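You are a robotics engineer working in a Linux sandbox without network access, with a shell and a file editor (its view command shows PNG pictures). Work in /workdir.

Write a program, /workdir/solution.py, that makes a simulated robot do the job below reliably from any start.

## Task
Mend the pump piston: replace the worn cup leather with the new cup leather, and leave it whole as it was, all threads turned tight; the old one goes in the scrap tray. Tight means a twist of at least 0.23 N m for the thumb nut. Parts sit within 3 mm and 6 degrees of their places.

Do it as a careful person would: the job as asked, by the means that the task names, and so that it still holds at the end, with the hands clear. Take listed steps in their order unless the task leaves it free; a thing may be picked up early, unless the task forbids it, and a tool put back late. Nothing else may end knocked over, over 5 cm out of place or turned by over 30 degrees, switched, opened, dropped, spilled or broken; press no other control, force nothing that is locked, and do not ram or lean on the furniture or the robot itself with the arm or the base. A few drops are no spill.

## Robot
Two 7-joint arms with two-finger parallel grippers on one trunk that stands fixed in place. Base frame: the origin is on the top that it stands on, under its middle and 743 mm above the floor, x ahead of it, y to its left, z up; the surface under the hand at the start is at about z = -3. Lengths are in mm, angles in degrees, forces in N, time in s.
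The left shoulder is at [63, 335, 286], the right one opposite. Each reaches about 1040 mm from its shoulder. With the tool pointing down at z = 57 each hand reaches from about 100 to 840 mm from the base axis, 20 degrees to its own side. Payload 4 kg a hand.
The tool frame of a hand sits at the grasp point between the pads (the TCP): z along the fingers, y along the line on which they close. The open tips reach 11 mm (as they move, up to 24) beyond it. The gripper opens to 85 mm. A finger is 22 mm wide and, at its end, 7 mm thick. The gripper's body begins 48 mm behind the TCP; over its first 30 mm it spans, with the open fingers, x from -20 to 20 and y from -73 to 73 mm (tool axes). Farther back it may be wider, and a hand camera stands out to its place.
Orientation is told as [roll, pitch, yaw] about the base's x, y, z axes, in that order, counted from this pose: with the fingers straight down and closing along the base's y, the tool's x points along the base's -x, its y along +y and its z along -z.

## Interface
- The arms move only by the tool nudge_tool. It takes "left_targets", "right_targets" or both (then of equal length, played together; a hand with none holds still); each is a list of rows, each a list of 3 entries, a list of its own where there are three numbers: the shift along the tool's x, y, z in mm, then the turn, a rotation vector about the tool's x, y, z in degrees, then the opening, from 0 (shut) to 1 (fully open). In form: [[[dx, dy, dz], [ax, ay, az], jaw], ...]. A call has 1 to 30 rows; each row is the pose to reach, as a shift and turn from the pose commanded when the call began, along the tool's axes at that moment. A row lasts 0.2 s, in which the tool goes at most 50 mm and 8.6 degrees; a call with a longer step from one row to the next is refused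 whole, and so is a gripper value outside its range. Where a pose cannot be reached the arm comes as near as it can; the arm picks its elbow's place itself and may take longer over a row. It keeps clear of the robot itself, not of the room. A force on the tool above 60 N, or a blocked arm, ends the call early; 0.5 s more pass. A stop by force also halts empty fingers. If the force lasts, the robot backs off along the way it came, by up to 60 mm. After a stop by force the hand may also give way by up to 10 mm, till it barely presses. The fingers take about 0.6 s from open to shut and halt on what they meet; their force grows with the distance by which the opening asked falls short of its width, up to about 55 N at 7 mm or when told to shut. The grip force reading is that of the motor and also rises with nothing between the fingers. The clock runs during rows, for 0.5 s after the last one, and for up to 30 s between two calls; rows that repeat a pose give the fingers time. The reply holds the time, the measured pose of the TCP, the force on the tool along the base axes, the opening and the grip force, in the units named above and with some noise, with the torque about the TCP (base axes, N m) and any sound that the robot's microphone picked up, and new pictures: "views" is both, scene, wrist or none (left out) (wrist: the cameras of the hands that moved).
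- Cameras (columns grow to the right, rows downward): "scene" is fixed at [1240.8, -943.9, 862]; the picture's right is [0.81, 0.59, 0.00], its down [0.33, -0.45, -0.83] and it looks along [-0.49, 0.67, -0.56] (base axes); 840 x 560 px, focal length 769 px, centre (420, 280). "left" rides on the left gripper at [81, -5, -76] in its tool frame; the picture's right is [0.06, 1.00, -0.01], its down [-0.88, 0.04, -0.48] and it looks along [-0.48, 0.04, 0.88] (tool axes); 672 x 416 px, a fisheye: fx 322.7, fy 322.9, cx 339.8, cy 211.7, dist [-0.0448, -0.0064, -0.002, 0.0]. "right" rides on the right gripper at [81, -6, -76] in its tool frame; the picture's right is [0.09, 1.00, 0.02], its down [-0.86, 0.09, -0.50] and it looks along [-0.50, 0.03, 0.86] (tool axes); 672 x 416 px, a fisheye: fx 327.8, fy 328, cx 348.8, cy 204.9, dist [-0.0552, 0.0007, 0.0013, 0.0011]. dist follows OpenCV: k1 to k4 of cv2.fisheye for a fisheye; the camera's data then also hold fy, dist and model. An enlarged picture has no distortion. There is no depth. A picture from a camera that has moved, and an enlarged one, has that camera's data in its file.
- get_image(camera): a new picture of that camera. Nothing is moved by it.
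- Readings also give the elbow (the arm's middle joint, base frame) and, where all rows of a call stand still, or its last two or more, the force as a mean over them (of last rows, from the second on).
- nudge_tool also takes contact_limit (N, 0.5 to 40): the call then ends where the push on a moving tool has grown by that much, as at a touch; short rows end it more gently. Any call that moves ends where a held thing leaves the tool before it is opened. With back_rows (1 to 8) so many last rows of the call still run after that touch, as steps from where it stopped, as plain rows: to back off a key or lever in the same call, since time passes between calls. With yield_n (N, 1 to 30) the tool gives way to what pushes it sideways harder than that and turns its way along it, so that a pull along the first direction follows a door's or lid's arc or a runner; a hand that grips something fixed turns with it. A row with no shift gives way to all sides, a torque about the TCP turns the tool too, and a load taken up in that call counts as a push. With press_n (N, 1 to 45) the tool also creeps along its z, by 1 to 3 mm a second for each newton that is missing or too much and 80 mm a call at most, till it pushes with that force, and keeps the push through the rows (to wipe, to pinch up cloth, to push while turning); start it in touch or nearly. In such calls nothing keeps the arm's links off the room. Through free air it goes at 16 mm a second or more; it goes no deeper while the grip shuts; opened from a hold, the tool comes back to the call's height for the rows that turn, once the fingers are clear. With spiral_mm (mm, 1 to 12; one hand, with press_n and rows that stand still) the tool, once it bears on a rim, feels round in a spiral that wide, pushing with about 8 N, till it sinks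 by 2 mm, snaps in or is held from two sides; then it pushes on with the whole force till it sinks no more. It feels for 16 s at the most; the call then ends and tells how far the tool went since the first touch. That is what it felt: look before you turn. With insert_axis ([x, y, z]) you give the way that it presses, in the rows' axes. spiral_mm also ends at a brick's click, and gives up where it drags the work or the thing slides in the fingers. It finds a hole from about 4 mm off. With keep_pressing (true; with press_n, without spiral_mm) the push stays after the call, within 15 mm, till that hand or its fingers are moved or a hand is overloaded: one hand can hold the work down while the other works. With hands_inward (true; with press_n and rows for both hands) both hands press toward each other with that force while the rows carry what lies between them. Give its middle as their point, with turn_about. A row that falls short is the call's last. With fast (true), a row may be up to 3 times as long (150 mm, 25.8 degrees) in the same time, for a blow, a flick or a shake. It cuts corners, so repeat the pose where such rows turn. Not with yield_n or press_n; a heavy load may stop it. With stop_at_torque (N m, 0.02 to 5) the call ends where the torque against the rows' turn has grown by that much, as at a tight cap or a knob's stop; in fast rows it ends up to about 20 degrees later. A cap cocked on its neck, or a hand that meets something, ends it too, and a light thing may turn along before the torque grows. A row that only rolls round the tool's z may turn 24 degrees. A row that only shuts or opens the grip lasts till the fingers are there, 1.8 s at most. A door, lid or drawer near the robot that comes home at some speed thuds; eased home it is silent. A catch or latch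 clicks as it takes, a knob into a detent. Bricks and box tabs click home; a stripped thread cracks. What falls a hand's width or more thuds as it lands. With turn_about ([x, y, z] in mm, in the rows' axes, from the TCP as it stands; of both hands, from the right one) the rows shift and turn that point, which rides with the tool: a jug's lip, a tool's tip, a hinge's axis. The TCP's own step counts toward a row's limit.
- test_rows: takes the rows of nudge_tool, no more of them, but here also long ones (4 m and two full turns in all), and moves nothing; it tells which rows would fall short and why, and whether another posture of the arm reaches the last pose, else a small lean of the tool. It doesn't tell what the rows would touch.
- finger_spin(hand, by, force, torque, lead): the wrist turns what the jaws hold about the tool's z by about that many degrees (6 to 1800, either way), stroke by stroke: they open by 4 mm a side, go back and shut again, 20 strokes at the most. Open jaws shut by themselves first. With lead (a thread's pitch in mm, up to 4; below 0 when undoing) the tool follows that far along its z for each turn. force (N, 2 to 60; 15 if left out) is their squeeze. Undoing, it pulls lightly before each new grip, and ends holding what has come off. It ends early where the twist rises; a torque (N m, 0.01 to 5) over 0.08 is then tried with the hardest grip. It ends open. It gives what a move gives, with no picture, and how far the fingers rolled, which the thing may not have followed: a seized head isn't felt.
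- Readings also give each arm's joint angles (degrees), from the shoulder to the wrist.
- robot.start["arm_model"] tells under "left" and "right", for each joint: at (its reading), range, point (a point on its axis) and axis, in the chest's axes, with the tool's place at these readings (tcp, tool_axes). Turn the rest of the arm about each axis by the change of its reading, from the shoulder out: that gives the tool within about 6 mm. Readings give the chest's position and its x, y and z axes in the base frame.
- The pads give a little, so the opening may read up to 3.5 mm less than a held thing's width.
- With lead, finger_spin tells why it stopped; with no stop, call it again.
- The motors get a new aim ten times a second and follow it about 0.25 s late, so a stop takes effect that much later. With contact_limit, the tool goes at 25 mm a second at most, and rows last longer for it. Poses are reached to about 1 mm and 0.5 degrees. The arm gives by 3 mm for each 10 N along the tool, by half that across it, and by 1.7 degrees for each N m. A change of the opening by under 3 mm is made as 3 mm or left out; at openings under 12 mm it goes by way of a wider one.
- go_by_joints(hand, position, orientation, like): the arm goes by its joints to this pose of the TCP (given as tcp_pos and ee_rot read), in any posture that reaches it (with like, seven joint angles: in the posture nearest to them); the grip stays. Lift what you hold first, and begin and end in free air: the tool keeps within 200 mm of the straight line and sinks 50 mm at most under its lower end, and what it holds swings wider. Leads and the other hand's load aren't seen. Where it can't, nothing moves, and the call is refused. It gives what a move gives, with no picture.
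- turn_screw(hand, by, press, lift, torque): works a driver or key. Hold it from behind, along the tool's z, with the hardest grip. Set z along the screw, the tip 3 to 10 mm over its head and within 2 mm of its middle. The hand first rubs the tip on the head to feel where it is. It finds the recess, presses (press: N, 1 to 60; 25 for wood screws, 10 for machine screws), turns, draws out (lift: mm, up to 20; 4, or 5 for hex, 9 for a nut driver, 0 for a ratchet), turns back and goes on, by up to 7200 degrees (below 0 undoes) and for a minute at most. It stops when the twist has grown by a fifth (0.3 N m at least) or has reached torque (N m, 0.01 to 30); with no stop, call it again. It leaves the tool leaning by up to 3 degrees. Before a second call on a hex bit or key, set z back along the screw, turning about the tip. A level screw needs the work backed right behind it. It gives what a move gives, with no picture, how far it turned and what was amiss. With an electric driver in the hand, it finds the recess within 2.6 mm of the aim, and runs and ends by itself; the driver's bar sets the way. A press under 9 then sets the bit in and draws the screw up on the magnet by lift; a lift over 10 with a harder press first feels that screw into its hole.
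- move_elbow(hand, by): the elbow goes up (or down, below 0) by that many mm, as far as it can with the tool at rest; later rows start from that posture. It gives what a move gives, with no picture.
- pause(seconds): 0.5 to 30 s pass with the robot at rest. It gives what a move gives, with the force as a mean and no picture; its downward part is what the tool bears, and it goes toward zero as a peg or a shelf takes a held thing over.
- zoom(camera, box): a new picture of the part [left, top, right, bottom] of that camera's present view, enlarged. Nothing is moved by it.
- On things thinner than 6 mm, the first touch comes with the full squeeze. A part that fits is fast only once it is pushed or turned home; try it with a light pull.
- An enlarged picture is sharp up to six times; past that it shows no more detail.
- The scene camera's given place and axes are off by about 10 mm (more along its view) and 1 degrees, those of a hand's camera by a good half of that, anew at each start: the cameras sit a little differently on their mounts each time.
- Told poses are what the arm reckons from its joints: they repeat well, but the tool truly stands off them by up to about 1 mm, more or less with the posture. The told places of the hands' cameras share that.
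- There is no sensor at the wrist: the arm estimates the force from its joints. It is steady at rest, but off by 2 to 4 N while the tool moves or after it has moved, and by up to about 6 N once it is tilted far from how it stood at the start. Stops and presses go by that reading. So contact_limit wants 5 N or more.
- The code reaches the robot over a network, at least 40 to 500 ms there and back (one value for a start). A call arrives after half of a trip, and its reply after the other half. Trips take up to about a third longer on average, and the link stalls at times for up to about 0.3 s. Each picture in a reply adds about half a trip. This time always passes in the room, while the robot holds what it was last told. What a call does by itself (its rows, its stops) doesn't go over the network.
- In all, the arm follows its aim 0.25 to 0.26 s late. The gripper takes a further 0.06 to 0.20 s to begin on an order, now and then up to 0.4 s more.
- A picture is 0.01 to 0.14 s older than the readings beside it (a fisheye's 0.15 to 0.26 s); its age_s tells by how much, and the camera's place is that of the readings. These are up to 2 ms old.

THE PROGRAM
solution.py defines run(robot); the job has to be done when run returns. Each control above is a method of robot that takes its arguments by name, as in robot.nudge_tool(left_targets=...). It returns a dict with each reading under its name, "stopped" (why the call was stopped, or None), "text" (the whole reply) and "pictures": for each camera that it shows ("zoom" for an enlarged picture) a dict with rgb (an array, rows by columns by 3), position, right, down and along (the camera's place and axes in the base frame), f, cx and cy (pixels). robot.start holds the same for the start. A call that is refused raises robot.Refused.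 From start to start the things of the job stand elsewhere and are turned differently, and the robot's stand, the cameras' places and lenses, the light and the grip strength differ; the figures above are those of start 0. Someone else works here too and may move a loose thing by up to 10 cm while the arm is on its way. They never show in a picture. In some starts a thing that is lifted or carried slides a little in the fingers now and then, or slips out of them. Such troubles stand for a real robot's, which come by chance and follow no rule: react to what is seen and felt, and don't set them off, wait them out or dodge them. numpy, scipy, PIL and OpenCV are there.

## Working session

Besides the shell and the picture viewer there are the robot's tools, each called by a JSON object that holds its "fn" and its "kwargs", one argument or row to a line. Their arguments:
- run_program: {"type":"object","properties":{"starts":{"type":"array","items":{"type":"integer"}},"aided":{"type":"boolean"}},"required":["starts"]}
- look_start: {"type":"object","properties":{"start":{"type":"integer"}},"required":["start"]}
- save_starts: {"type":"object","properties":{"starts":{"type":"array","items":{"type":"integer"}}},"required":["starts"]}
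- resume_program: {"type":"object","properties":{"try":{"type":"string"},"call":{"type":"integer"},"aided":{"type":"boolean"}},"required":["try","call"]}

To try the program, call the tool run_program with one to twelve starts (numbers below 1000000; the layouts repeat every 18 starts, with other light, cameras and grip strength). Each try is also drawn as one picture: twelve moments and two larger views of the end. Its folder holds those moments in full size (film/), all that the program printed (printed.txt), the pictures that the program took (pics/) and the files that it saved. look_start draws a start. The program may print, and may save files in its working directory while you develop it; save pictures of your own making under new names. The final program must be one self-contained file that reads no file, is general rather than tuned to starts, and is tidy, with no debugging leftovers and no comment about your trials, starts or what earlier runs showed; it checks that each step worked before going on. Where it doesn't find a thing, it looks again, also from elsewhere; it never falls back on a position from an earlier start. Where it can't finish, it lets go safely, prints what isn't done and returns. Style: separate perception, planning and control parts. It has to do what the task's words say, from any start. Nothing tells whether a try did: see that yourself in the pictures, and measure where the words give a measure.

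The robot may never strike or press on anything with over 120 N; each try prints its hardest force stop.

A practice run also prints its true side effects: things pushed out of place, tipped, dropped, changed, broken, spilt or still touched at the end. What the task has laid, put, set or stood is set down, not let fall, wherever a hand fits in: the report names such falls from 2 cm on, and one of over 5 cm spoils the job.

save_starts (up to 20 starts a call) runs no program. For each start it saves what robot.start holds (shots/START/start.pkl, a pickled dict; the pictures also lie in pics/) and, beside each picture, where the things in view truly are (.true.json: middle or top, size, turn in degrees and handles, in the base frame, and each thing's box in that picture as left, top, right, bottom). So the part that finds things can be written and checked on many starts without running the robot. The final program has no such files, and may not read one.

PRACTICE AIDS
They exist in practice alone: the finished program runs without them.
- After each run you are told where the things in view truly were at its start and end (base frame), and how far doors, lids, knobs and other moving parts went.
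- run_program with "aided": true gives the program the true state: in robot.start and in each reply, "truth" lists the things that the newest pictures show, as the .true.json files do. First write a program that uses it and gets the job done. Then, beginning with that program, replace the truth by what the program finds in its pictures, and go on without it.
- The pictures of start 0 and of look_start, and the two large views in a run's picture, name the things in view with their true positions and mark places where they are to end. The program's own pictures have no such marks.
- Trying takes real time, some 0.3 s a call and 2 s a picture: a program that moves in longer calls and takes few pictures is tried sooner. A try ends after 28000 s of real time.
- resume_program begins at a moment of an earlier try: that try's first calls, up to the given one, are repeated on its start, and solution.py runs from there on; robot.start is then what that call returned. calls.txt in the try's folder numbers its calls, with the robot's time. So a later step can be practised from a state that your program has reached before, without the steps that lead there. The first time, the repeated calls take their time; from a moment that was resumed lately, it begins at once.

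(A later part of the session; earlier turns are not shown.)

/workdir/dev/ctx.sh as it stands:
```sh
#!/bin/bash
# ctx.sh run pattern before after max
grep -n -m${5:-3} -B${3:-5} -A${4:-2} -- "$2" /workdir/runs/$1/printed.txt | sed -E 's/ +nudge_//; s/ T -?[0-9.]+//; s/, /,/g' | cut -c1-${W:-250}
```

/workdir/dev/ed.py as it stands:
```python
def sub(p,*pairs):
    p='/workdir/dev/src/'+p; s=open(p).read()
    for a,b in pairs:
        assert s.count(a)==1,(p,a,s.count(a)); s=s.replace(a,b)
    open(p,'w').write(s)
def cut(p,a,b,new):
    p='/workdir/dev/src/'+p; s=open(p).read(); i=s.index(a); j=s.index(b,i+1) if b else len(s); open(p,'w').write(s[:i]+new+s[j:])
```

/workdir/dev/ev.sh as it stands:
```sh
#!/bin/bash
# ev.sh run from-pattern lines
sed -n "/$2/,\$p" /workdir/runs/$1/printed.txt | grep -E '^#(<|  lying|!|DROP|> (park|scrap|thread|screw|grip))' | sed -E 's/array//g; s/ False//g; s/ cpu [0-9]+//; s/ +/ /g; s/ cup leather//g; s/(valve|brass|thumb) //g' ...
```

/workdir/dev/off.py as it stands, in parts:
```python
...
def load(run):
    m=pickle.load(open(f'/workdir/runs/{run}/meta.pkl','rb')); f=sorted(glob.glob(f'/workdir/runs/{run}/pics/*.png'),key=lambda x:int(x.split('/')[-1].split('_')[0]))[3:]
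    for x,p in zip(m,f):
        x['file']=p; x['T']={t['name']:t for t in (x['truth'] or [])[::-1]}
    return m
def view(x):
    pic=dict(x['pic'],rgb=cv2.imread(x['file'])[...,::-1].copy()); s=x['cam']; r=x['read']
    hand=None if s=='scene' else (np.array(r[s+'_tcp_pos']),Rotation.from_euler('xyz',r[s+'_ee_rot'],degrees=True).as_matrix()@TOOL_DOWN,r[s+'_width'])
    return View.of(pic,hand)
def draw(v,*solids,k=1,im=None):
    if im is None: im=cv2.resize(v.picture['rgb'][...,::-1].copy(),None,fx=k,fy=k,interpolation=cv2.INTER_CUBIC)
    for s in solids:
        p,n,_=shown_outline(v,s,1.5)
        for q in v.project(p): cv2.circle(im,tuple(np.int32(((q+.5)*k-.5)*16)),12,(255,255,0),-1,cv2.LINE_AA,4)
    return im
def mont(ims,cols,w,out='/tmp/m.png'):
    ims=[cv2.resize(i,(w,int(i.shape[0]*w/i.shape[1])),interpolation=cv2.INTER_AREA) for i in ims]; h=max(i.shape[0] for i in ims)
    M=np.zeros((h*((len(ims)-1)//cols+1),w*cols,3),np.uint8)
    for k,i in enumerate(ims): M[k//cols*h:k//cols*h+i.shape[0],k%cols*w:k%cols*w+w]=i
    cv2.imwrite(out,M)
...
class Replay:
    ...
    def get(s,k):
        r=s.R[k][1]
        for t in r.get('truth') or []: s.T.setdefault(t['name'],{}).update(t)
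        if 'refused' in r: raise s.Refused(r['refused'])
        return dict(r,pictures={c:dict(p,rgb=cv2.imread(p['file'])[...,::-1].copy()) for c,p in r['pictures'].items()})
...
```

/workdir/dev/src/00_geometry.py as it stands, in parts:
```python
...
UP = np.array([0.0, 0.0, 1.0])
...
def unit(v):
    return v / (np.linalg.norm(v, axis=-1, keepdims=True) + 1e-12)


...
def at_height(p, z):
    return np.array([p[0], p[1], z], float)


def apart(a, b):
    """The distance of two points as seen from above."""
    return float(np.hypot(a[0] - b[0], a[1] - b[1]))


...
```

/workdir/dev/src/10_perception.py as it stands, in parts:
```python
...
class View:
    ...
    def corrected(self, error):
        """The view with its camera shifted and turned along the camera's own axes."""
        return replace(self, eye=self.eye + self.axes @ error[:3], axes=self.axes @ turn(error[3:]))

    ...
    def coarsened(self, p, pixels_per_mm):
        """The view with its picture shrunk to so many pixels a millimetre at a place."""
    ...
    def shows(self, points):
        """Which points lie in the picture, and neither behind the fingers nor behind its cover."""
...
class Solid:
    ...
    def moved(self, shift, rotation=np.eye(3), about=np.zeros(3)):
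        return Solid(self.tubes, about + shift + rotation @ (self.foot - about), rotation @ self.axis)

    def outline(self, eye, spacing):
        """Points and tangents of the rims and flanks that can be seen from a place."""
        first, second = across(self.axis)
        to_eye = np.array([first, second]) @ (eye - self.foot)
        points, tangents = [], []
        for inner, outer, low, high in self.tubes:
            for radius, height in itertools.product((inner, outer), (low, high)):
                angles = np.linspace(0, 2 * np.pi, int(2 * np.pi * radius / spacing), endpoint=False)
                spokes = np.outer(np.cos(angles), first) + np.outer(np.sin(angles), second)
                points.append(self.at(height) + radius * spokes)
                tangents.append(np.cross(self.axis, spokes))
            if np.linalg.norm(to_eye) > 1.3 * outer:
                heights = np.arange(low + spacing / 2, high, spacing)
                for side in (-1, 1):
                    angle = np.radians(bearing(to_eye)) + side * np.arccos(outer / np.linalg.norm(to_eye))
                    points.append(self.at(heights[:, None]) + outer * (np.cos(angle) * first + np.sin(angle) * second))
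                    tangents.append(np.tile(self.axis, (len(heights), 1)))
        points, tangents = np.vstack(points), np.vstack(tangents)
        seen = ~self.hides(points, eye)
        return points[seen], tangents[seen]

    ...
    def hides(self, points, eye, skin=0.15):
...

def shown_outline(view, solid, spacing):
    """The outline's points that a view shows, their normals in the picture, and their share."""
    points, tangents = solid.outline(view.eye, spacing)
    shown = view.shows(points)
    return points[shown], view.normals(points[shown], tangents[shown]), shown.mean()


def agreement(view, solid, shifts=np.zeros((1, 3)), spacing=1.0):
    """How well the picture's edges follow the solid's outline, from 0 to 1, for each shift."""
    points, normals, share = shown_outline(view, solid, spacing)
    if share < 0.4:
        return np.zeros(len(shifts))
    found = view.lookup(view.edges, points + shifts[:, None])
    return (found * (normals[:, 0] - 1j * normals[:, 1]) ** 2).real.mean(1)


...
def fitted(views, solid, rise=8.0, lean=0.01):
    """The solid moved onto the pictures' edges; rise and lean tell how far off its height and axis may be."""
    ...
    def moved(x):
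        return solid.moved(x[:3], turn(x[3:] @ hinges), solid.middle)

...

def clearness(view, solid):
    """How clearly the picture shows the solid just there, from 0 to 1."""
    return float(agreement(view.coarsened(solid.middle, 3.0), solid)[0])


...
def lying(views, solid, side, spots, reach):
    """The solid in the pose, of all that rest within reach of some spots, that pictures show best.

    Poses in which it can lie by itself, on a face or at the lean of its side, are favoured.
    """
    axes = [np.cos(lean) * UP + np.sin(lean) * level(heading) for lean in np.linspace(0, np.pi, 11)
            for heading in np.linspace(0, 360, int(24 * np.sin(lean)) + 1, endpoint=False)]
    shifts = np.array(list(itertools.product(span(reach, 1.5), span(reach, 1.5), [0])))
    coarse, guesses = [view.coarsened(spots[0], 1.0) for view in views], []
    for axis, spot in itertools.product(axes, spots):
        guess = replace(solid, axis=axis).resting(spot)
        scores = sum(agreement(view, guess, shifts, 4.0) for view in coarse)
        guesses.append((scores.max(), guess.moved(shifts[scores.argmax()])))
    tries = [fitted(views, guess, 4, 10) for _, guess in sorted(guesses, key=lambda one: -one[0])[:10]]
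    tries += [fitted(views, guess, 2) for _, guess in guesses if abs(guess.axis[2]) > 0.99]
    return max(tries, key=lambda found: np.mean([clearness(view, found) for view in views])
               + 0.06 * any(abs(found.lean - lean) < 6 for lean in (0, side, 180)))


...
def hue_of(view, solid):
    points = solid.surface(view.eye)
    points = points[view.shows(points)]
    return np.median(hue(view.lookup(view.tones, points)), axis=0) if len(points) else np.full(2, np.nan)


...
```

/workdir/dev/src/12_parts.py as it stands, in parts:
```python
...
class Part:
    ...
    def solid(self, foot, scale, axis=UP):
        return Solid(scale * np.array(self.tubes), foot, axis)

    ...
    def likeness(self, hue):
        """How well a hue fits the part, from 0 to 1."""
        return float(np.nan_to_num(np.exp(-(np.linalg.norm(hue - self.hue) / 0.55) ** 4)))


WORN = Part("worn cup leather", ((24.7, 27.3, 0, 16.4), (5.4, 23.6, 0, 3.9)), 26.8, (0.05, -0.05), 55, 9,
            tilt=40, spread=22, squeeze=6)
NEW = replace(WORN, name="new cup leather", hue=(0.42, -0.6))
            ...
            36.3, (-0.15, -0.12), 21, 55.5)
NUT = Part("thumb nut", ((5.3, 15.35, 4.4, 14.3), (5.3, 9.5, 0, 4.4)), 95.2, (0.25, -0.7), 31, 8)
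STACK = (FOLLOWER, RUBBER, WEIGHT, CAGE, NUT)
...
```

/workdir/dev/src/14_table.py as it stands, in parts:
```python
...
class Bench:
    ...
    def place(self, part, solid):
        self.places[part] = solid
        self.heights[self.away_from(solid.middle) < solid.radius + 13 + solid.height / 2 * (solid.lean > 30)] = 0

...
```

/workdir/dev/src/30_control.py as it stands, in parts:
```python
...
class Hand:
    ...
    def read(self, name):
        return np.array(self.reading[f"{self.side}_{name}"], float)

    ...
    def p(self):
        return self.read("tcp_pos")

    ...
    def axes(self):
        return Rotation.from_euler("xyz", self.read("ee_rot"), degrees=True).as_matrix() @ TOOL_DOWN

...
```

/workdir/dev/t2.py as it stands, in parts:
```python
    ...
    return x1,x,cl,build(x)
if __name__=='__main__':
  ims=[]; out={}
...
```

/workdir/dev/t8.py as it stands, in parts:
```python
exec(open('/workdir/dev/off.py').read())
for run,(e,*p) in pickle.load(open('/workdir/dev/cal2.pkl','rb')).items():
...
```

```bash
cd /workdir && for r in 5 17 10; do echo == $r; W=170 dev/ev.sh 023_start$r '#DROP' 200 | grep -E 'DROP|lying|#!|tilt [1-9]' | head -32; done
```

```text
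== 5
#DROP follower 64 lean 30
#! follower: the follower slipped out of the fingers
# lying [526.3 -83.1 5.7] lean 0 toward 163 ['0.81', '0.78'] hue 0.21 -0.61
#DROP new 49 lean 20
#! new: the new slipped out of the fingers
# lying [ 439.6 -178.9 2.3] lean 0 toward -122 ['0.90', '0.86'] hue 0.37 -0.44
#< load rubber seen-exp [-0.9 -0.7 -1.3] exp-true err [ 0.8 0.5 -2.2] yaw -100.0 tilt 1/0
#! rubber: it does not go down the rod
# lying [ 465.8 -178.4 -3. ] lean 180 toward 156 ['0.95', '0.93'] hue 0.78 -0.09
#DROP cage 51 lean 10
#! cage: the cage slipped out of the fingers
# lying [564.4 135.3 21.9] lean 179 toward -122 ['0.73', '0.73'] hue -0.08 -0.15
#< seen_near cage True [564.4 135.3 50.8] err [ 1.4 1.3 -2.1] yaw -140.0 tilt 180/180
# lying [285.5 54.9 16.5] lean 90 toward -17 ['0.41', '0.44'] hue -0.08 -0.19
# lying [285.4 55.2 16. ] lean 91 toward -16 ['0.40', '0.41'] hue -0.05 -0.20
# lying [726.5 114.2 13.8] lean 90 toward -87 ['0.18', '0.04'] hue 0.15 -0.20
# lying [ 434.2 -178.6 16.2] lean 90 toward 86 ['0.11', '0.06'] hue 0.16 -0.21
# lying [ 384.3 -189.2 15.9] lean 90 toward -86 ['0.10', '0.06'] hue 0.16 -0.22
# lying [716.8 -36.5 24.3] lean 179 toward -17 ['0.49', '0.36'] hue 0.05 -0.04
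#< seen_near cage True [716.8 -36.5 53.2] err [432.8 -89.5 7.3] yaw -110.0 tilt 90/180
#! cage: the fingers closed to 47 mm instead of 44
# lying [722.8 -36.7 23.4] lean 180 toward -150 ['0.46', '0.57'] hue 0.05 -0.04
#< seen_near cage True [722.8 -36.7 52.3] err [438.8 -89.7 6.4] yaw -110.0 tilt 90/180
#! cage: the fingers closed to 47 mm instead of 44
# lying [725.7 -35.6 23.9] lean 179 toward -130 ['0.41', '0.58'] hue 0.05 -0.04
#< seen_near cage True [725.7 -35.6 52.7] err [441.7 -88.6 6.9] yaw -110.0 tilt 90/180
#! cage: the fingers closed to 47 mm instead of 44
#! Stopped: the tries with the cage failed. Not done: fit the cage; screw the nut tight.
== 17
#DROP new 22 lean 54
#! new: the new slipped out of the fingers
# lying [279.2 22.5 6.4] lean 176 toward -49 ['0.18', '0.36'] hue 0.25 -0.23
# lying [413.1 -14.4 29.6] lean 72 toward -95 ['0.15', '0.28'] hue 0.26 -0.23
# lying [633.4 30.7 29.1] lean 71 toward -96 ['0.38', '0.16'] hue 0.25 -0.22
# lying [281.8 27.8 6.8] lean 175 toward 4 ['0.32', '0.39'] hue 0.25 -0.22
# lying [ 450.7 -250.1 29.6] lean 106 toward -125 ['0.22', '0.24'] hue 0.25 -0.23
# lying [404.2 -52.6 27.8] lean 125 toward 89 ['0.54', '0.48'] hue 0.23 -0.22
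#< seen_near new True [404.1 -59.7 32.8] err [ 102.2 -166.6 -0.2] yaw 49.0 tilt 88/125
#! new: the fingers closed to 52 mm instead of 58
# lying [387.2 -69.4 27.3] lean 91 toward 86 ['0.27', '0.31'] hue 0.31 -0.28
# lying [396.7 -15.4 28.5] lean 89 toward 72 ['0.05', '0.22'] hue 0.25 -0.23
# lying [278. 19.9 6.8] lean 4 toward 119 ['0.12', '0.29'] hue 0.25 -0.22
# lying [541.8 17.1 25.7] lean 90 toward -44 ['0.37', '0.11'] hue 0.21 -0.22
# lying [280. 27.6 6.4] lean 175 toward 11 ['0.31', '0.35'] hue 0.25 -0.22
# lying [309.6 -92. 28.7] lean 124 toward 178 ['0.06', '0.54'] hue 0.26 -0.22
#< seen_near new True [316.8 -92.3 33.6] err [ 7.6 -206. 0.7] yaw 49.0 tilt 88/124
#! new: the fingers closed to 52 mm instead of 58
# lying [ 330.8 -102.8 28. ] lean 88 toward 173 ['0.41', '0.09'] hue 0.25 -0.22
# lying [280. 19.5 7.5] lean 175 toward -33 ['0.07', '0.34'] hue 0.25 -0.22
# lying [386.7 -14.7 28.6] lean 90 toward 72 ['0.06', '0.21'] hue 0.25 -0.23
# lying [541.6 17.1 25.2] lean 90 toward -44 ['0.33', '0.12'] hue 0.21 -0.22
# lying [281.3 27.8 6.3] lean 175 toward 23 ['0.33', '0.38'] hue 0.25 -0.22
# lying [ 460.2 -256.6 27.7] lean 90 toward -157 ['0.18', '0.15'] hue 0.26 -0.23
# lying [522.5 22.7 27.9] lean 55 toward 18 ['0.46', '0.34'] hue 0.19 -0.22
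#< seen_near new True [515.7 20.4 22.9] err [220.5 -91.3 -0.1] yaw 49.0 tilt 88/55
#! new: the fingers closed to 52 mm instead of 58
#! Stopped: the tries with the new failed. Not done: fit the new; fit the follower; fit the rubber; fit the weight; fit the cage; screw the nut tight.
== 10
#DROP nut 14 lean 30
#! nut: the nut slipped out of the fingers
# lying [ 606.2 -231. -1.5] lean 179 toward 155 ['0.73', '0.76'] hue 0.35 -0.63
#< seen_near nut True [ 606.2 -231. 5.5] err [ 0.2 -1. 0.5] yaw 80.0 tilt 180/180
# lying [ 675.9 -149. 7.4] lean 91 toward -61 ['0.64', '0.82'] hue 0.35 -0.59
#< seen_near nut True [ 672.5 -142.9 7.5] err [-0.1 -1. 2.4] yaw 31.0 tilt 90/91
# lying [ 687.1 -153.9 -1.4] lean 0 toward -16 ['0.79', '0.66'] hue 0.33 -0.63
#DROP worn 54 lean 43
#! worn: the worn slipped out of the fingers
# lying [ 836. -240.8 16.4] lean 141 toward -142 ['0.35', '0.34'] hue 0.17 -0.14
# lying [812.1 10.9 21.8] lean 108 toward 79 ['0.27', '0.38'] hue 0.18 -0.28
# lying [ 582.6 -235.5 8.1] lean 18 toward 95 ['0.53', '0.32'] hue 0.14 -0.26
#< seen_near worn True [ 582.8 -237.9 0.5] err [-252.4 7.5 9.1] yaw -96.0 tilt 180/18
#! worn: the fingers closed to 47 mm instead of 53
# lying [ 579.1 -234.1 13.6] lean 138 toward -125 ['0.35', '0.47'] hue 0.15 -0.27
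#< seen_near worn True [ 582.2 -229.8 19.6] err [-255.9 8.9 14.6] yaw -96.0 tilt 180/138
#! worn: the fingers closed to 47 mm instead of 53
# lying [ 575.3 -234. -0.8] lean 175 toward 152 ['0.41', '0.25'] hue 0.16 -0.27
# lying [ 834.6 -242.9 -2.1] lean 180 toward -17 ['0.35', '0.36'] hue 0.17 -0.14
# lying [ 576.9 -233. 8.5] lean 19 toward 86 ['0.41', '0.30'] hue 0.15 -0.26
# lying [ 832.2 -240.4 12.7] lean 143 toward -67 ['0.35', '0.33'] hue 0.17 -0.15
# lying [ 591.5 -232.4 19.2] lean 91 toward 27 ['0.13', '0.48'] hue 0.16 -0.29
#< seen_near worn True [ 584.4 -236. 19.4] err [-243.5 10.6 20.2] yaw -96.0 tilt 180/91
#! worn: the fingers closed to 47 mm instead of 53
#! Stopped: the tries with the worn failed. Not done: lay the worn in the scrap tray; fit the new; fit the follower; fit the rubber; fit the weight; fit the cage; screw t
```

```bash
cd /workdir && cat > /tmp/t.py <<'EOF'
exec(open('dev/off.py').read())
P={p.name:p for p in (WORN,NEW,*STACK)}
ims=[]
for run in ['023_start5','023_start10','023_start4','022_start4']:
    m=load(run); seen={}
    for k,x in enumerate(m):
        if x['tag'].startswith('seen_near'):
            n=x['tag'][10:]; t=x['T'].get(n); v=view(x)
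            if t and t['tilt']>20 and v.shows(np.array([t['centre']]))[0]:
                key=(n,round(t['tilt']/30)); seen[key]=seen.get(key,0)+1
                if seen[key]<=2 and not(run=='023_start4'): print(run,k,n,t['tilt'],t['centre'],t['size'],t['yaw'],v.size); ims.append(draw(v))
mont(ims[:12],4,400)
EOF
python /tmp/t.py
```

```text
023_start5 49 valve cage 180 [563.0, 134.0, 24.0] [44.0, 44.0, 58.0] -140.0 [672 672]
023_start5 50 valve cage 180 [563.0, 134.0, 24.0] [44.0, 44.0, 58.0] -140.0 [672 672]
023_start5 51 valve cage 90 [284.0, 53.0, 17.0] [44.0, 44.0, 58.0] -110.0 [672 672]
023_start5 52 valve cage 90 [284.0, 53.0, 17.0] [44.0, 44.0, 58.0] -110.0 [672 672]
023_start10 20 thumb nut 180 [606.0, -230.0, -2.0] [30.0, 30.0, 14.0] 80.0 [672 672]
023_start10 21 thumb nut 180 [606.0, -230.0, -2.0] [30.0, 30.0, 14.0] 80.0 [672 672]
023_start10 22 thumb nut 90 [676.0, -148.0, 5.0] [30.0, 30.0, 14.0] 31.0 [672 672]
023_start10 23 thumb nut 90 [676.0, -148.0, 5.0] [30.0, 30.0, 14.0] 31.0 [672 672]
023_start10 32 worn cup leather 180 [835.0, -243.0, -1.0] [53.0, 53.0, 16.0] -96.0 [672 672]
023_start10 33 worn cup leather 180 [835.0, -243.0, -1.0] [53.0, 53.0, 16.0] -96.0 [672 672]
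022_start4 41 worn cup leather 88 [645.0, -218.0, 22.0] [55.0, 55.0, 16.0] -142.0 [672 672]
022_start4 42 worn cup leather 88 [645.0, -218.0, 22.0] [55.0, 55.0, 16.0] -142.0 [672 672]
```

View /tmp/m.png

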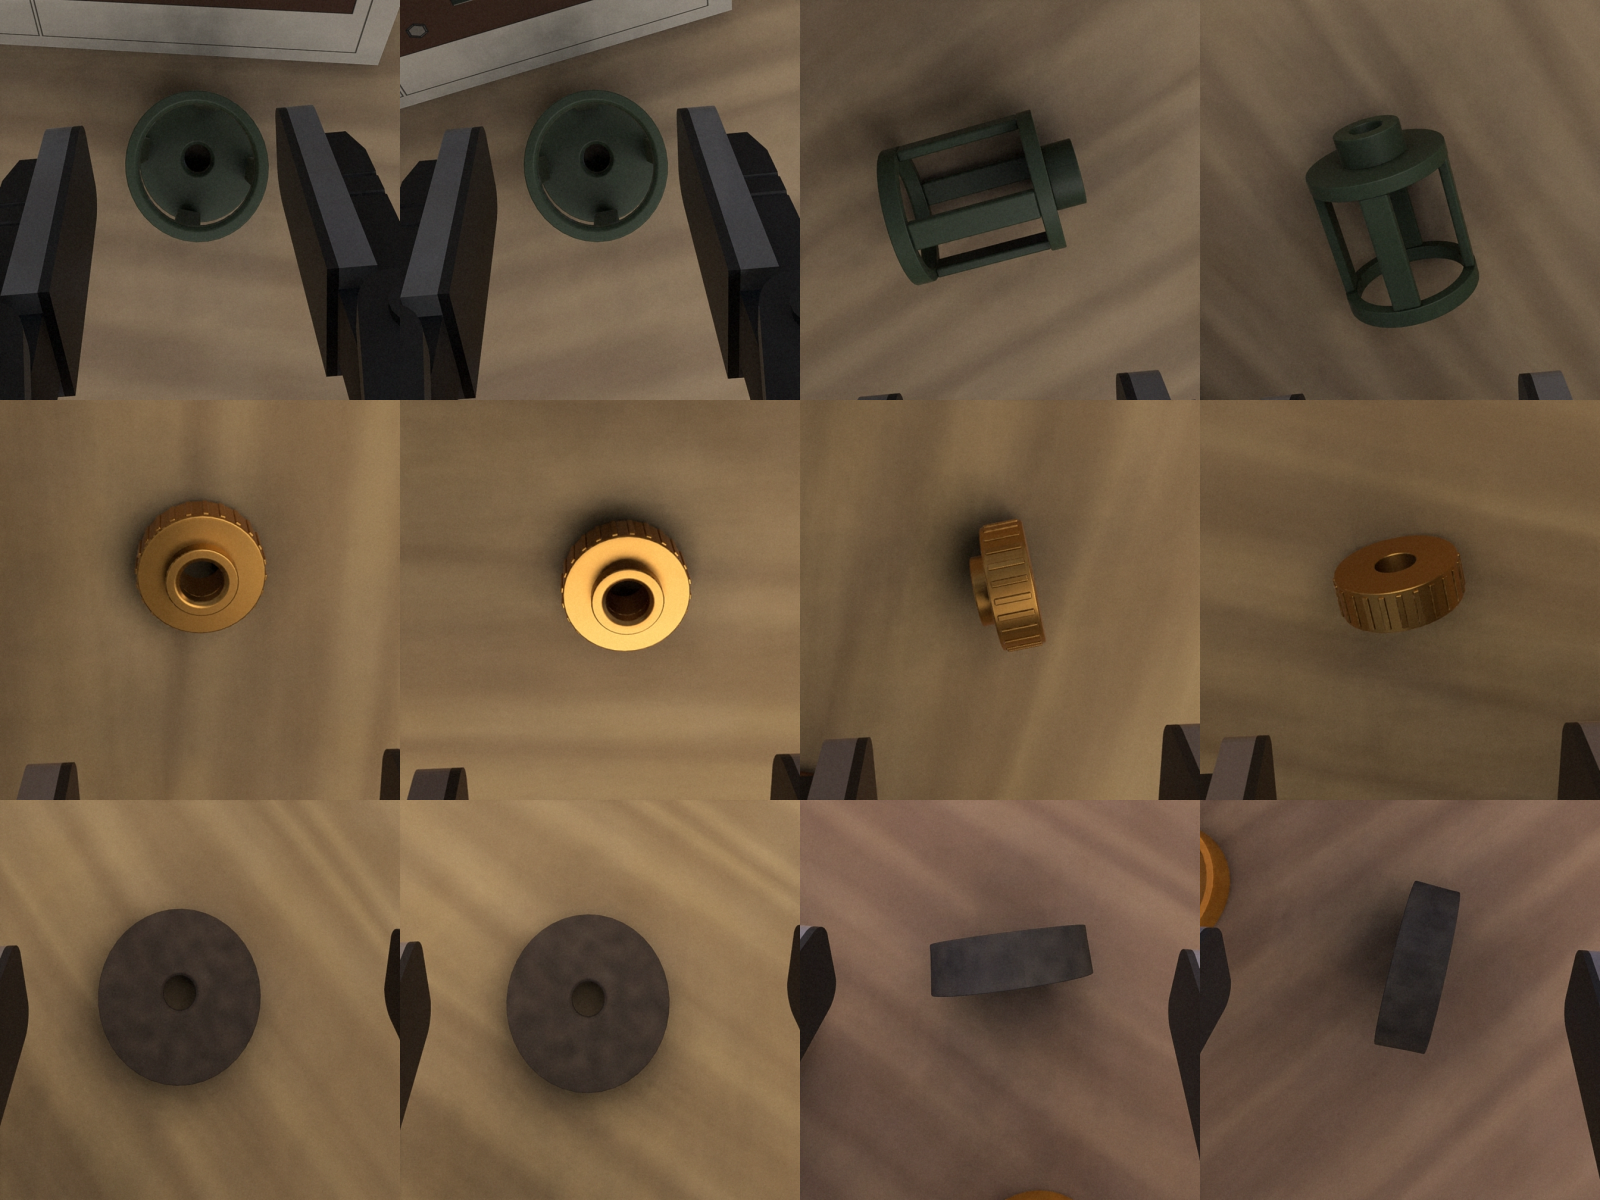

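```bash
cd /workdir && cat > /tmp/t.py <<'EOF'
import re,glob,numpy as np
np.set_printoptions(precision=2,suppress=True,linewidth=220)
N=['worn cup leather','new cup leather','brass follower','valve rubber','valve weight','valve cage','thumb nut']
for f in sorted(glob.glob('runs/0[12]*/printed.txt')):
    H={}
    for l in open(f):
        m=re.match(r'#  part_in (.*) OK .*clear (\S+) hue (\S+) (\S+)',l)
        if m:
            try:
                if float(m[2])>.6: H.setdefault(m[1],[]).append((float(m[3]),float(m[4])))
            except: pass
    if len(H)>3: print(f[5:16],' | '.join('%5.2f %5.2f'%tuple(np.median(H[n],0)) if n in H else ' '*11 for n in N))
EOF
python /tmp/t.py; dev/ctx.sh 023_start13 'no free way' 12 0 1 | cut -c1-220; dev/ctx.sh 023_start17 '#! ' 6 0 1 | cut -c1-330;  dev/ctx.sh 023_start5 '#! valve rubber' 14 0 1 | cut -c1-330
```

```text
021_start2/  0.07 -0.04 |  0.37 -0.45 |  0.26 -0.61 |  0.73 -0.06 |  0.14 -0.09 | -0.07 -0.16 |  0.23 -0.71
021_start7/  0.06 -0.06 |  0.37 -0.52 |  0.29 -0.82 |  0.80 -0.10 |  0.18 -0.15 | -0.11 -0.19 |  0.26 -0.84
022_start9/  0.11 -0.10 |  0.40 -0.59 |  0.32 -0.85 |             |             | -0.06 -0.18 |            
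023_start5/  0.05 -0.04 |  0.38 -0.45 |  0.22 -0.64 |  0.76 -0.09 |  0.10 -0.07 | -0.08 -0.17 |            
159-#> find valve rubber call 149 cpu 19
160-#> seen_on_rod valve rubber call 149 cpu 19
161- 304.0 349 l [144.8,-170.8,153.1] [0.0,0.0,99.9] F [-1.45,0.45,-0.29] w 49.9 0.1 j [82,35,4,87,-2,58,2]  
162-#  part_in valve rubber NO [-1.1 -6.5  7.2] clear 0.33 hue 0.20 -0.72 lean 0
163- 308.5 354 l [144.9,-171.4,153.1] [0.2,-0.3,-170.4] F [-0.03,1.38,0.17] w 49.9 0.2 j [96,36,27,88,-18,60,-75]  
164-#  part_in valve rubber NO [5.3 2.5 6.4] clear 0.35 hue 0.18 -0.69 lean 0
165-#< seen_on_rod valve rubber False False False False
166-  move_e 310.2 356 l [144.9,-171.4,153.2] [0.2,-0.3,-170.4] F [-0.5,0.2,-0.3] w 49.9 0.1 j [91,36,17,88,-12,58,-80]  ['left hand out of reach,approached as far as the arm can: row 1']
167- 316.6 361 l [93.7,-138.2,370.5] [0.0,-0.3,40.1] F [-1.4,1.1,-0.7] w 49.9 0.1 j [77,23,-14,67,6,91,50]  
168- 319.8 364 l [71.5,-120.0,370.2] [0.1,-0.1,-34.6] F [-0.78,1.2,-0.92] w 49.9 0.1 j [70,21,-29,71,10,90,117]  
169-#> seen_near valve rubber call 157 cpu 22
170-  move_e 323.2 369 l [71.5,-119.9,370.2] [0.1,-0.1,-34.6] F [-0.8,1.3,-1.1] w 49.9 0.1 j [70,21,-29,71,10,90,117]  ['left hand out of reach,approached as far as the arm can: row 1']
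171:#! valve rubber: the left hand has no free way
211-  move_e 465.6 530 r [308.5,174.9,332.2] [-0.1,0.0,-116.3] F [-1.3,2.3,-2.0] w 80.4 0.0 j [60,37,-9,50,5,93,-3]  ['right hand out of reach,approached as far as the arm can: row 1']
212- 470.9 534 r [407.3,-126.7,152.7] [-0.1,39.9,-40.0] F [0.77,1.1,-0.15] w 80.4 0.1 j [-15,48,-41,91,-5,70,122]  
213- 472.6 535 r [406.8,-126.3,75.2] [-0.1,40.1,-40.0] F [-0.8,2.4,-0.4] w 80.4 0.1 j [-13,56,-38,93,-2,62,125]  
214- 474.5 537 r [407.3,-126.7,50.5] [-0.1,39.9,-40.0] F [0.8,1.5,0.2] w 80.4 0.1 j [-13,58,-37,94,-1,59,126]  
215- 476.5 539 r [407.0,-127.8,50.9] [0.3,40.1,-39.6] F [0.03,1.63,0.85] w 53.5 5.7 j [-13,58,-37,94,-1,59,126] stopped in row 2 (right hand): the held thing left the tool; the commanded pose is now the measured one 
216- 477.6 541 r [406.9,-127.8,71.2] [0.3,40.0,-39.6] F [0.8,2.2,-0.2] w 53.5 6.6 j [-14,56,-38,94,-2,61,125] stopped in row 3 (right hand): the held thing left the tool; the commanded pose is now the measured one 
217:#! worn cup leather: the right hand was stopped: stopped in row 3 (right hand): the held thing left the tool; the commanded pose is now the measured one
317-#> grip valve rubber call 262 cpu 46
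318- 738.7 807 r [322.4,18.5,52.9] [-0.1,0.1,-40.1] F [-0.35,0.03,-0.27] w 50.0 0.0 j [35,41,-26,107,27,39,62]  
319- 739.9 808 r [322.3,18.1,43.2] [-0.1,0.1,-40.1] F [1.1,-0.5,0.5] w 50.0 0.1 j [36,42,-25,107,28,37,62]  
320- 742.3 809 r [321.7,18.8,18.2] [-0.1,0.1,-40.1] F [1.5,0.2,-0.1] w 50.0 0.0 j [37,45,-23,108,30,34,60]  
321- 744.0 811 r [322.0,19.0,18.6] [0.0,0.1,-40.1] F [1.49,0.31,-0.03] w 32.8 21.5 j [37,44,-23,108,30,34,60]  
322- 746.0 813 r [322.4,18.0,43.3] [0.0,0.1,-40.1] F [0.7,-1.4,-0.8] w 32.8 21.2 j [36,42,-25,107,28,37,62]  
323-#> thread valve rubber call 267 cpu 46
324- 751.0 818 r [428.1,-70.1,142.5] [0.3,0.1,-139.9] F [0.08,-0.14,-0.39] w 32.8 21.5 j [33,30,-4,100,3,50,2]  
325-#> check_load valve rubber call 268 cpu 46
326-#  part_in valve rubber OK [-0.9 -0.7 -1.3] clear 0.74 hue 0.75 -0.08 lean 0
327-#< load valve rubber seen-exp [-0.9 -0.7 -1.3] exp-true err [ 0.8  0.5 -2.2] yaw -100.0 tilt 1/0
328- 753.3 822 r [428.6,-70.4,132.0] [-0.3,0.2,-140.0] F [0.7,-0.2,1.3] w 32.8 21.4 j [32,31,-4,101,2,49,3]  
329- 754.7 824 r [428.1,-70.1,133.1] [-0.1,-0.3,-139.9] F [0.3,0.2,0.0] w 32.8 21.7 j [32,31,-4,100,2,50,3]  
330- 756.9 827 r [428.6,-69.7,121.5] [-0.1,-0.3,-140.0] F [0.8,-1.0,-0.6] w 33.6 25.5 j [32,32,-4,101,2,48,3] stopped in row 6 (right hand): the force on the tool changed by as much as was asked; the commanded pose now l 
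331:#! valve rubber: it does not go down the rod
```

```bash
cd /workdir && cat > /tmp/e.py <<'EOF'
exec(open('dev/ed.py').read())
sub('10_perception.py',
('''    def outline(self, eye, spacing):
        """Points and tangents of the rims and flanks that can be seen from a place."""''',
'''    def outline(self, eye, spacing, silhouette=False):
        """Points and tangents of the rims and flanks seen from a place: all, or those against the background."""'''),
('''        seen = ~self.hides(points, eye)
        return points[seen], tangents[seen]''','''        seen = ~self.hides(points + silhouette * (points - eye), eye)
        return points[seen], tangents[seen]'''),
('''def shown_outline(view, solid, spacing):''','''def shown_outline(view, solid, spacing, silhouette=False):'''),
('''solid.outline(view.eye, spacing)''','''solid.outline(view.eye, spacing, silhouette)'''),
('''shifts=np.zeros((1, 3)), spacing=1.0):''','''shifts=np.zeros((1, 3)), spacing=1.0, silhouette=False):'''),
('''share = shown_outline(view, solid, spacing)''','''share = shown_outline(view, solid, spacing, silhouette)'''),
('''def clearness(view, solid):
    """How clearly the picture shows the solid just there, from 0 to 1."""
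    return float(agreement(view.coarsened(solid.middle, 3.0), solid)[0])
''','''def clearness(view, solid, silhouette=False):
    """How clearly the picture shows the solid just there, from 0 to 1."""
    return float(agreement(view.coarsened(solid.middle, 3.0), solid, silhouette=silhouette)[0])


def evidence(views, solid):
    """How clearly pictures show a solid that may lie so that few of its inner edges stand out."""
    return float(np.mean([0.7 * clearness(view, solid, True) + 0.3 * clearness(view, solid) for view in views]))
'''),
('''sum(agreement(view, guess, shifts, 4.0) for view in coarse)''','''sum(agreement(view, guess, shifts, 3.0, True) for view in coarse)'''),
('''    return max(tries, key=lambda found: np.mean([clearness(view, found) for view in views])
               + 0.06 * any(abs(found.lean - lean) < 6 for lean in (0, side, 180)))''',
'''    rests = np.array([0, side, 180])
    return max(tries, key=lambda found: evidence(views, found) + 0.05 * (np.abs(rests - found.lean).min() < 6))'''))
sub('12_parts.py',('(5.3, 9.5, 0, 4.4)','(5.3, 8.0, 0, 4.4)'))
EOF
python /tmp/e.py; cat > dev/ly.py <<'EOF'
exec(open('/workdir/dev/off.py').read())
import re
from multiprocessing import Pool
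cv2.setNumThreads(1)
P={p.name:p for p in (WORN,NEW,*STACK)}
def cases(run):
    m=load(run); txt=open(f'/workdir/runs/{run}/printed.txt').read()
    s=re.search(r'#< survey .*foot=array\(\[(.*?)\]\), scale=\D*(?:64\()?([\d.]+).*?\) \[(.*?)\] Oblong',txt)
    foot=np.array(eval(s[1])); sc=float(re.search(r'scale=(?:np.float64\()?([\d.]+)',s[0])[1]); err=np.array(s[3].split(),float)
    out=[];k=0;T={}
    while k<len(m)-1:
        a,b=m[k],m[k+1]
        if a['tag'].startswith('seen_near') and a['tag']==b['tag']:
            va,vb=view(a),view(b)
            def ray(v): return unit(v.axes@np.r_[(v.size/2-[v.picture['cx'],v.picture['cy']])/v.picture['f'],1])
            A=sum(np.eye(3)-np.outer(ray(v),ray(v)) for v in (va,vb)); c=np.linalg.lstsq(A+np.diag([0,0,1.]),sum((np.eye(3)-np.outer(ray(v),ray(v)))@v.eye for v in (va,vb))+np.array([0,0,foot[2]+P[a['tag'][10:]].solid(foot,sc).height/2]),rcond=None)[0]
            if max(np.linalg.norm(np.cross(c-v.eye,ray(v))) for v in (va,vb))<15:
                out.append((run,k,a,b,c,foot,sc,err)); k+=1
        k+=1
    return out
def one(c):
    run,k,a,b,c,foot,sc,err=c; part=P[a['tag'][10:]]; vs=[view(x).corrected(err) for x in (a,b)]
    t=a['T'].get(part.name) or b['T'].get(part.name)
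    s=lying(vs,part.solid(at_height(c,foot[2]),sc),part.side,[at_height(c,foot[2])]+[at_height(c,foot[2]+10)]*(apart(c,foot)<100),22)
    there=t and apart(t['centre'],c)<35
    return (bool(there),evidence(vs,s),'%s %d %s ev %.2f sil %s all %s lean %.0f hue %s like %.2f'%(run,k,part.name.replace('valve ','')[:6],evidence(vs,s),np.array([clearness(v,s,True) for v in vs]),np.array([clearness(v,s) for v in vs]),s.lean,hue_of(vs[0],s),part.likeness(hue_of(vs[0],s)))+(' true %d err %.1f off %.0f'%(t['tilt'],np.linalg.norm(s.middle-t['centre']),apart(t['centre'],c)) if there else ''))
if __name__=='__main__':
    C=[c for r in sys.argv[1:] for c in cases(r)]
    R=Pool(2).map(one,C)
    for r in sorted([r for r in R if r[0]],key=lambda r:r[1])[:26]: print(r[2])
    print('negatives',sum(not r[0] for r in R),'positives',sum(r[0] for r in R))
    for r in sorted([r for r in R if not r[0]],key=lambda r:-r[1])[:10]: print(r[2])
EOF
time OMP_NUM_THREADS=1 python dev/ly.py 023_start{4,5,10,16,17} 022_start{9,13} 021_start2
```

```text
Traceback (most recent call last):
  File "/workdir/dev/ly.py", line 28, in <module>
    C=[c for r in sys.argv[1:] for c in cases(r)]
                                        ~~~~~^^^
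  File "/workdir/dev/ly.py", line 9, in cases
    foot=np.array(eval(s[1])); sc=float(re.search(r'scale=(?:np.float64\()?([\d.]+)',s[0])[1]); err=np.array(s[3].split(),float)
                       ~^^^
TypeError: 'NoneType' object is not subscriptable

real	0m2.211s
user	0m2.107s
sys	0m0.048s
```

```bash
cd /workdir && grep -h -A1 '#< survey' runs/02[123]*/printed.txt | cut -c1-260 | head -8
```

```text
#< survey left Piston(foot=array([ 144.8, -171. ,   -0.2]), scale=np.float64(0.9876633507184983), slack=np.float64(1.8806263337161933)) [ 2.1 -2.7  6.8  0.5 -0.2 -0.8] Tray(p=array([122.2, 107.9,   3.8]), size=array([135.3, 115.3]), heading=87.87889862060547) 
#> bring thumb nut call 42 cpu 16
--
#< survey right Piston(foot=array([556.6, -72.3,  -4.6]), scale=np.float64(1.0543228511601093), slack=np.float64(2.7899040220003632)) [ 0.9  2.2 -0.5  0.2 -0.   0.8] Tray(p=array([847.6, -26.3,  -0.6]), size=array([117.5, 131.2]), heading=87.61405944824219) -3
#> bring thumb nut call 40 cpu 17
--
#< survey right Piston(foot=array([594.2, -40.6,  -2.8]), scale=np.float64(1.107136507372938), slack=np.float64(2.139040405815134)) [ 1.9  1.1 -4.6 -0.6  0.6 -0.8] Tray(p=array([880.3,  30.3,   1.2]), size=array([128.5, 103. ]), heading=19.983104705810547) -37
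#> bring thumb nut call 37 cpu 20
```

```bash
cd /workdir && sed -i 's/\\\] Oblong/\\] (?:Oblong|Tray)/' dev/ly.py && time OMP_NUM_THREADS=1 python dev/ly.py 023_start{4,5,10,16,17} 022_start{9,13} 021_start2
```

```text
023_start10 54 worn c ev 0.32 sil [0.28 0.39] all [0.23 0.32] lean 160 hue [ 0.19 -0.16] like 0.99 true 180 err 12.1 off 30
023_start5 56 cage ev 0.37 sil [0.29 0.44] all [0.35 0.38] lean 90 hue [-0.05 -0.19] like 1.00 true 90 err 3.1 off 12
023_start5 51 cage ev 0.39 sil [0.34 0.45] all [0.37 0.4 ] lean 90 hue [-0.07 -0.2 ] like 1.00 true 90 err 2.7 off 1
023_start10 32 worn c ev 0.50 sil [0.57 0.57] all [0.35 0.35] lean 33 hue [ 0.17 -0.14] like 0.99 true 180 err 10.0 off 8
023_start10 49 worn c ev 0.51 sil [0.59 0.55] all [0.36 0.34] lean 34 hue [ 0.17 -0.14] like 0.99 true 180 err 9.6 off 8
022_start13 26 rubber ev 0.57 sil [0.44 0.7 ] all [0.42 0.74] lean 167 hue [ 0.52 -0.21] like 0.90 true 169 err 1.1 off 14
022_start13 24 rubber ev 0.63 sil [0.54 0.7 ] all [0.56 0.75] lean 13 hue [ 0.59 -0.21] like 0.94 true 169 err 1.0 off 9
022_start9 21 cage ev 0.71 sil [0.71 0.74] all [0.68 0.7 ] lean 90 hue [ 0.03 -0.27] like 0.97 true 90 err 1.8 off 17
023_start5 49 cage ev 0.72 sil [0.68 0.74] all [0.71 0.75] lean 179 hue [-0.08 -0.16] like 1.00 true 180 err 2.2 off 17
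022_start13 19 thumb  ev 0.75 sil [0.75 0.77] all [0.73 0.72] lean 0 hue [ 0.18 -0.72] like 1.00 true 0 err 0.7 off 7
023_start16 20 thumb  ev 0.75 sil [0.74 0.77] all [0.74 0.75] lean 1 hue [ 0.19 -0.64] like 1.00 true 0 err 0.1 off 15
023_start10 24 thumb  ev 0.76 sil [0.79 0.75] all [0.79 0.68] lean 0 hue [ 0.33 -0.64] like 1.00 true 0 err 1.8 off 1
022_start9 23 cage ev 0.78 sil [0.78 0.81] all [0.74 0.72] lean 0 hue [-0.06 -0.19] like 1.00 true 0 err 1.7 off 3
023_start10 22 thumb  ev 0.78 sil [0.67 0.91] all [0.71 0.83] lean 90 hue [ 0.36 -0.62] like 1.00 true 90 err 2.4 off 4
023_start10 20 thumb  ev 0.78 sil [0.77 0.81] all [0.75 0.79] lean 179 hue [ 0.35 -0.63] like 1.00 true 180 err 1.1 off 6
023_start4 24 thumb  ev 0.80 sil [0.81 0.82] all [0.77 0.77] lean 178 hue [ 0.32 -0.71] like 1.00 true 180 err 0.8 off 8
023_start4 29 thumb  ev 0.82 sil [0.86 0.8 ] all [0.83 0.76] lean 180 hue [ 0.33 -0.72] like 1.00 true 180 err 0.3 off 9
021_start2 154 thumb  ev 0.83 sil [0.86 0.87] all [0.75 0.77] lean 90 hue [ 0.33 -0.74] like 1.00 true 90 err 0.6 off 2
021_start2 205 thumb  ev 0.84 sil [0.85 0.87] all [0.79 0.79] lean 89 hue [ 0.33 -0.75] like 1.00 true 90 err 0.7 off 3
021_start2 103 thumb  ev 0.84 sil [0.85 0.88] all [0.76 0.79] lean 90 hue [ 0.34 -0.75] like 1.00 true 90 err 0.8 off 2
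023_start5 29 new cu ev 0.85 sil [0.85 0.82] all [0.89 0.86] lean 0 hue [ 0.38 -0.45] like 0.99 true 0 err 1.8 off 9
022_start9 45 worn c ev 0.85 sil [0.86 0.84] all [0.84 0.83] lean 179 hue [ 0.08 -0.08] like 1.00 true 0 err 1.8 off 26
021_start2 53 thumb  ev 0.86 sil [0.88 0.89] all [0.79 0.8 ] lean 90 hue [ 0.33 -0.74] like 1.00 true 90 err 0.5 off 2
021_start2 305 thumb  ev 0.86 sil [0.87 0.9 ] all [0.79 0.82] lean 89 hue [ 0.33 -0.73] like 1.00 true 90 err 0.6 off 2
023_start5 19 brass  ev 0.90 sil [0.92 0.95] all [0.82 0.78] lean 0 hue [ 0.21 -0.61] like 1.00 true 0 err 1.5 off 4
022_start9 33 brass  ev 0.91 sil [0.92 0.96] all [0.83 0.84] lean 0 hue [ 0.32 -0.86] like 0.99 true 0 err 2.0 off 8
negatives 35 positives 28
023_start4 19 thumb  ev 0.82 sil [0.85 0.82] all [0.78 0.78] lean 180 hue [ 0.32 -0.73] like 1.00
023_start16 29 weight ev 0.60 sil [0.57 0.63] all [0.57 0.63] lean 90 hue [ 0.08 -0.21] like 0.99
023_start16 27 weight ev 0.58 sil [0.57 0.59] all [0.57 0.59] lean 90 hue [ 0.05 -0.22] like 0.99
023_start16 25 weight ev 0.53 sil [0.61 0.39] all [0.61 0.58] lean 93 hue [ 0.04 -0.21] like 0.99
023_start5 68 cage ev 0.52 sil [0.49 0.59] all [0.46 0.52] lean 179 hue [ 0.05 -0.05] like 0.98
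023_start5 70 cage ev 0.47 sil [0.46 0.49] all [0.49 0.45] lean 179 hue [ 0.05 -0.04] like 0.98
023_start10 51 worn c ev 0.36 sil [0.35 0.46] all [0.22 0.25] lean 73 hue [ 0.   -0.23] like 0.99
023_start10 44 worn c ev 0.34 sil [0.36 0.41] all [0.21 0.23] lean 108 hue [ 0.04 -0.26] like 0.98
023_start17 75 new cu ev 0.33 sil [0.45 0.3 ] all [0.26 0.19] lean 72 hue [-0.04 -0.21] like 0.23
023_start10 40 worn c ev 0.32 sil [0.33 0.41] all [0.18 0.23] lean 107 hue [ 0.08 -0.26] like 0.98
real	2m7.947s
user	3m49.462s
sys	0m10.341s
```

```bash
cd /workdir && cat > /tmp/t.py <<'EOF'
__name__='x'
exec(open('dev/ly.py').read())
ims=[]
for run,k,lean in [('023_start5',51,None),('023_start10',32,180),('023_start10',20,180),('022_start4',41,None)]:
    c=[c for c in cases(run) if c[1]==k][0]
    run,k,a,b,c,foot,sc,err=c; part=P[a['tag'][10:]]; vs=[view(x).corrected(err) for x in (a,b)]; t=a['T'][part.name]
    if lean: 
        s=part.solid(np.zeros(3),sc,-UP); s=s.moved(np.array(t['centre'])-s.middle); s=fitted(vs,s,2)
    else: s=lying(vs,part.solid(at_height(c,foot[2]),sc),part.side,[at_height(c,foot[2])],10)
    print(run,sc,foot,s.middle,t['centre'],t['size'],s.lean,[clearness(v,s,True) for v in vs])
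    ims+=[draw(v,s,k=2)[200:-200,200:-200] for v in vs]
mont(ims,4,480)
EOF
python /tmp/t.py
```

```text
023_start5 0.9809117638714916 [427.9 -70.5  -5.5] [285.79  55.    16.53] [284.0, 53.0, 17.0] [44.0, 44.0, 58.0] 89.55600583929478 [0.33817618069813815, 0.4501358539212973]
023_start10 0.9738512127255391 [534.6 -97.4  -8.2] [ 834.42 -242.86   -2.2 ] [835.0, -243.0, -1.0] [53.0, 53.0, 16.0] 179.999881472969 [0.5778980762283631, 0.5514674559859124]
023_start10 0.9738512127255391 [534.6 -97.4  -8.2] [ 606.09 -230.81   -1.39] [606.0, -230.0, -2.0] [30.0, 30.0, 14.0] 179.9998559979699 [0.7739087672188292, 0.8115716724463407]Traceback (most recent call last):
  File "/tmp/t.py", line 5, in <module>
    c=[c for c in cases(run) if c[1]==k][0]
      ~~~~~~~~~~~~~~~~~~~~~~~~~~~~~~~~~~^^^
IndexError: list index out of range
```

View /tmp/m.png

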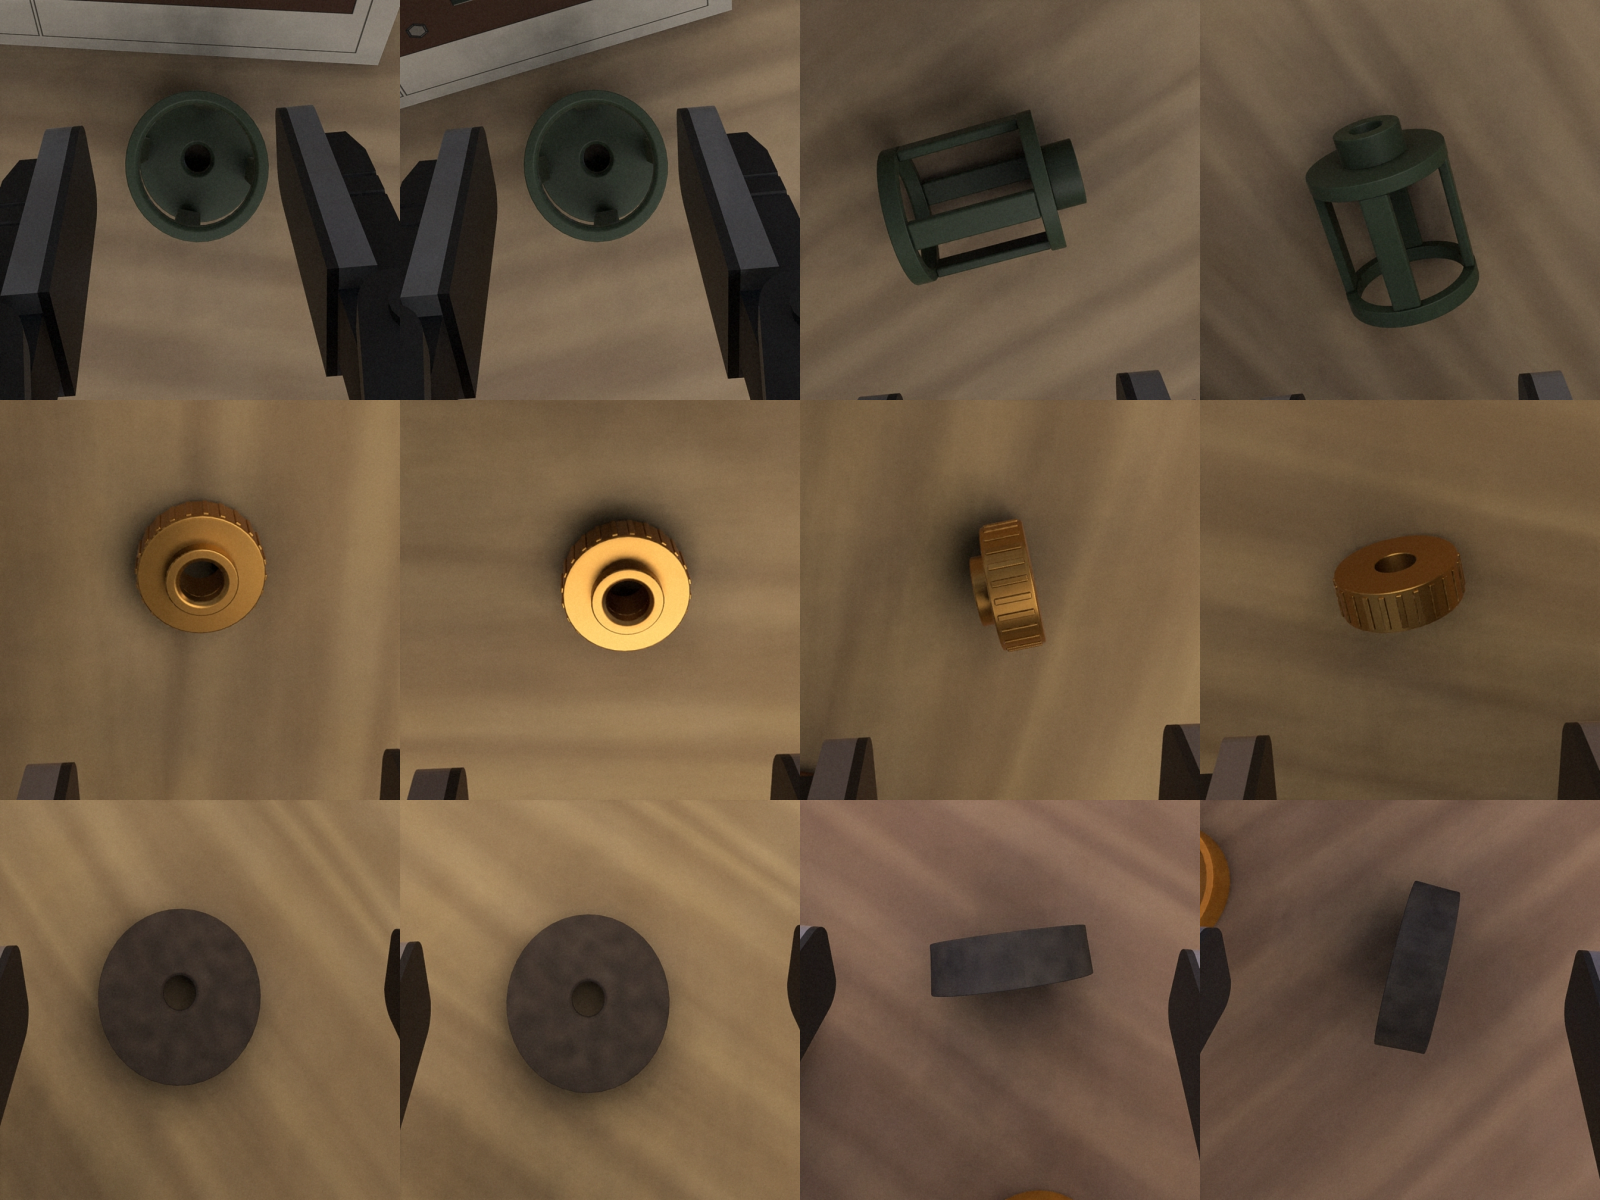

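```bash
cd /workdir && sed -i "s/,('022_start4',41,None)//; s/mont(ims,4,480)/mont(ims[:4],4,450)/" /tmp/t.py && python /tmp/t.py >/dev/null && echo ok
```

```text
ok
```

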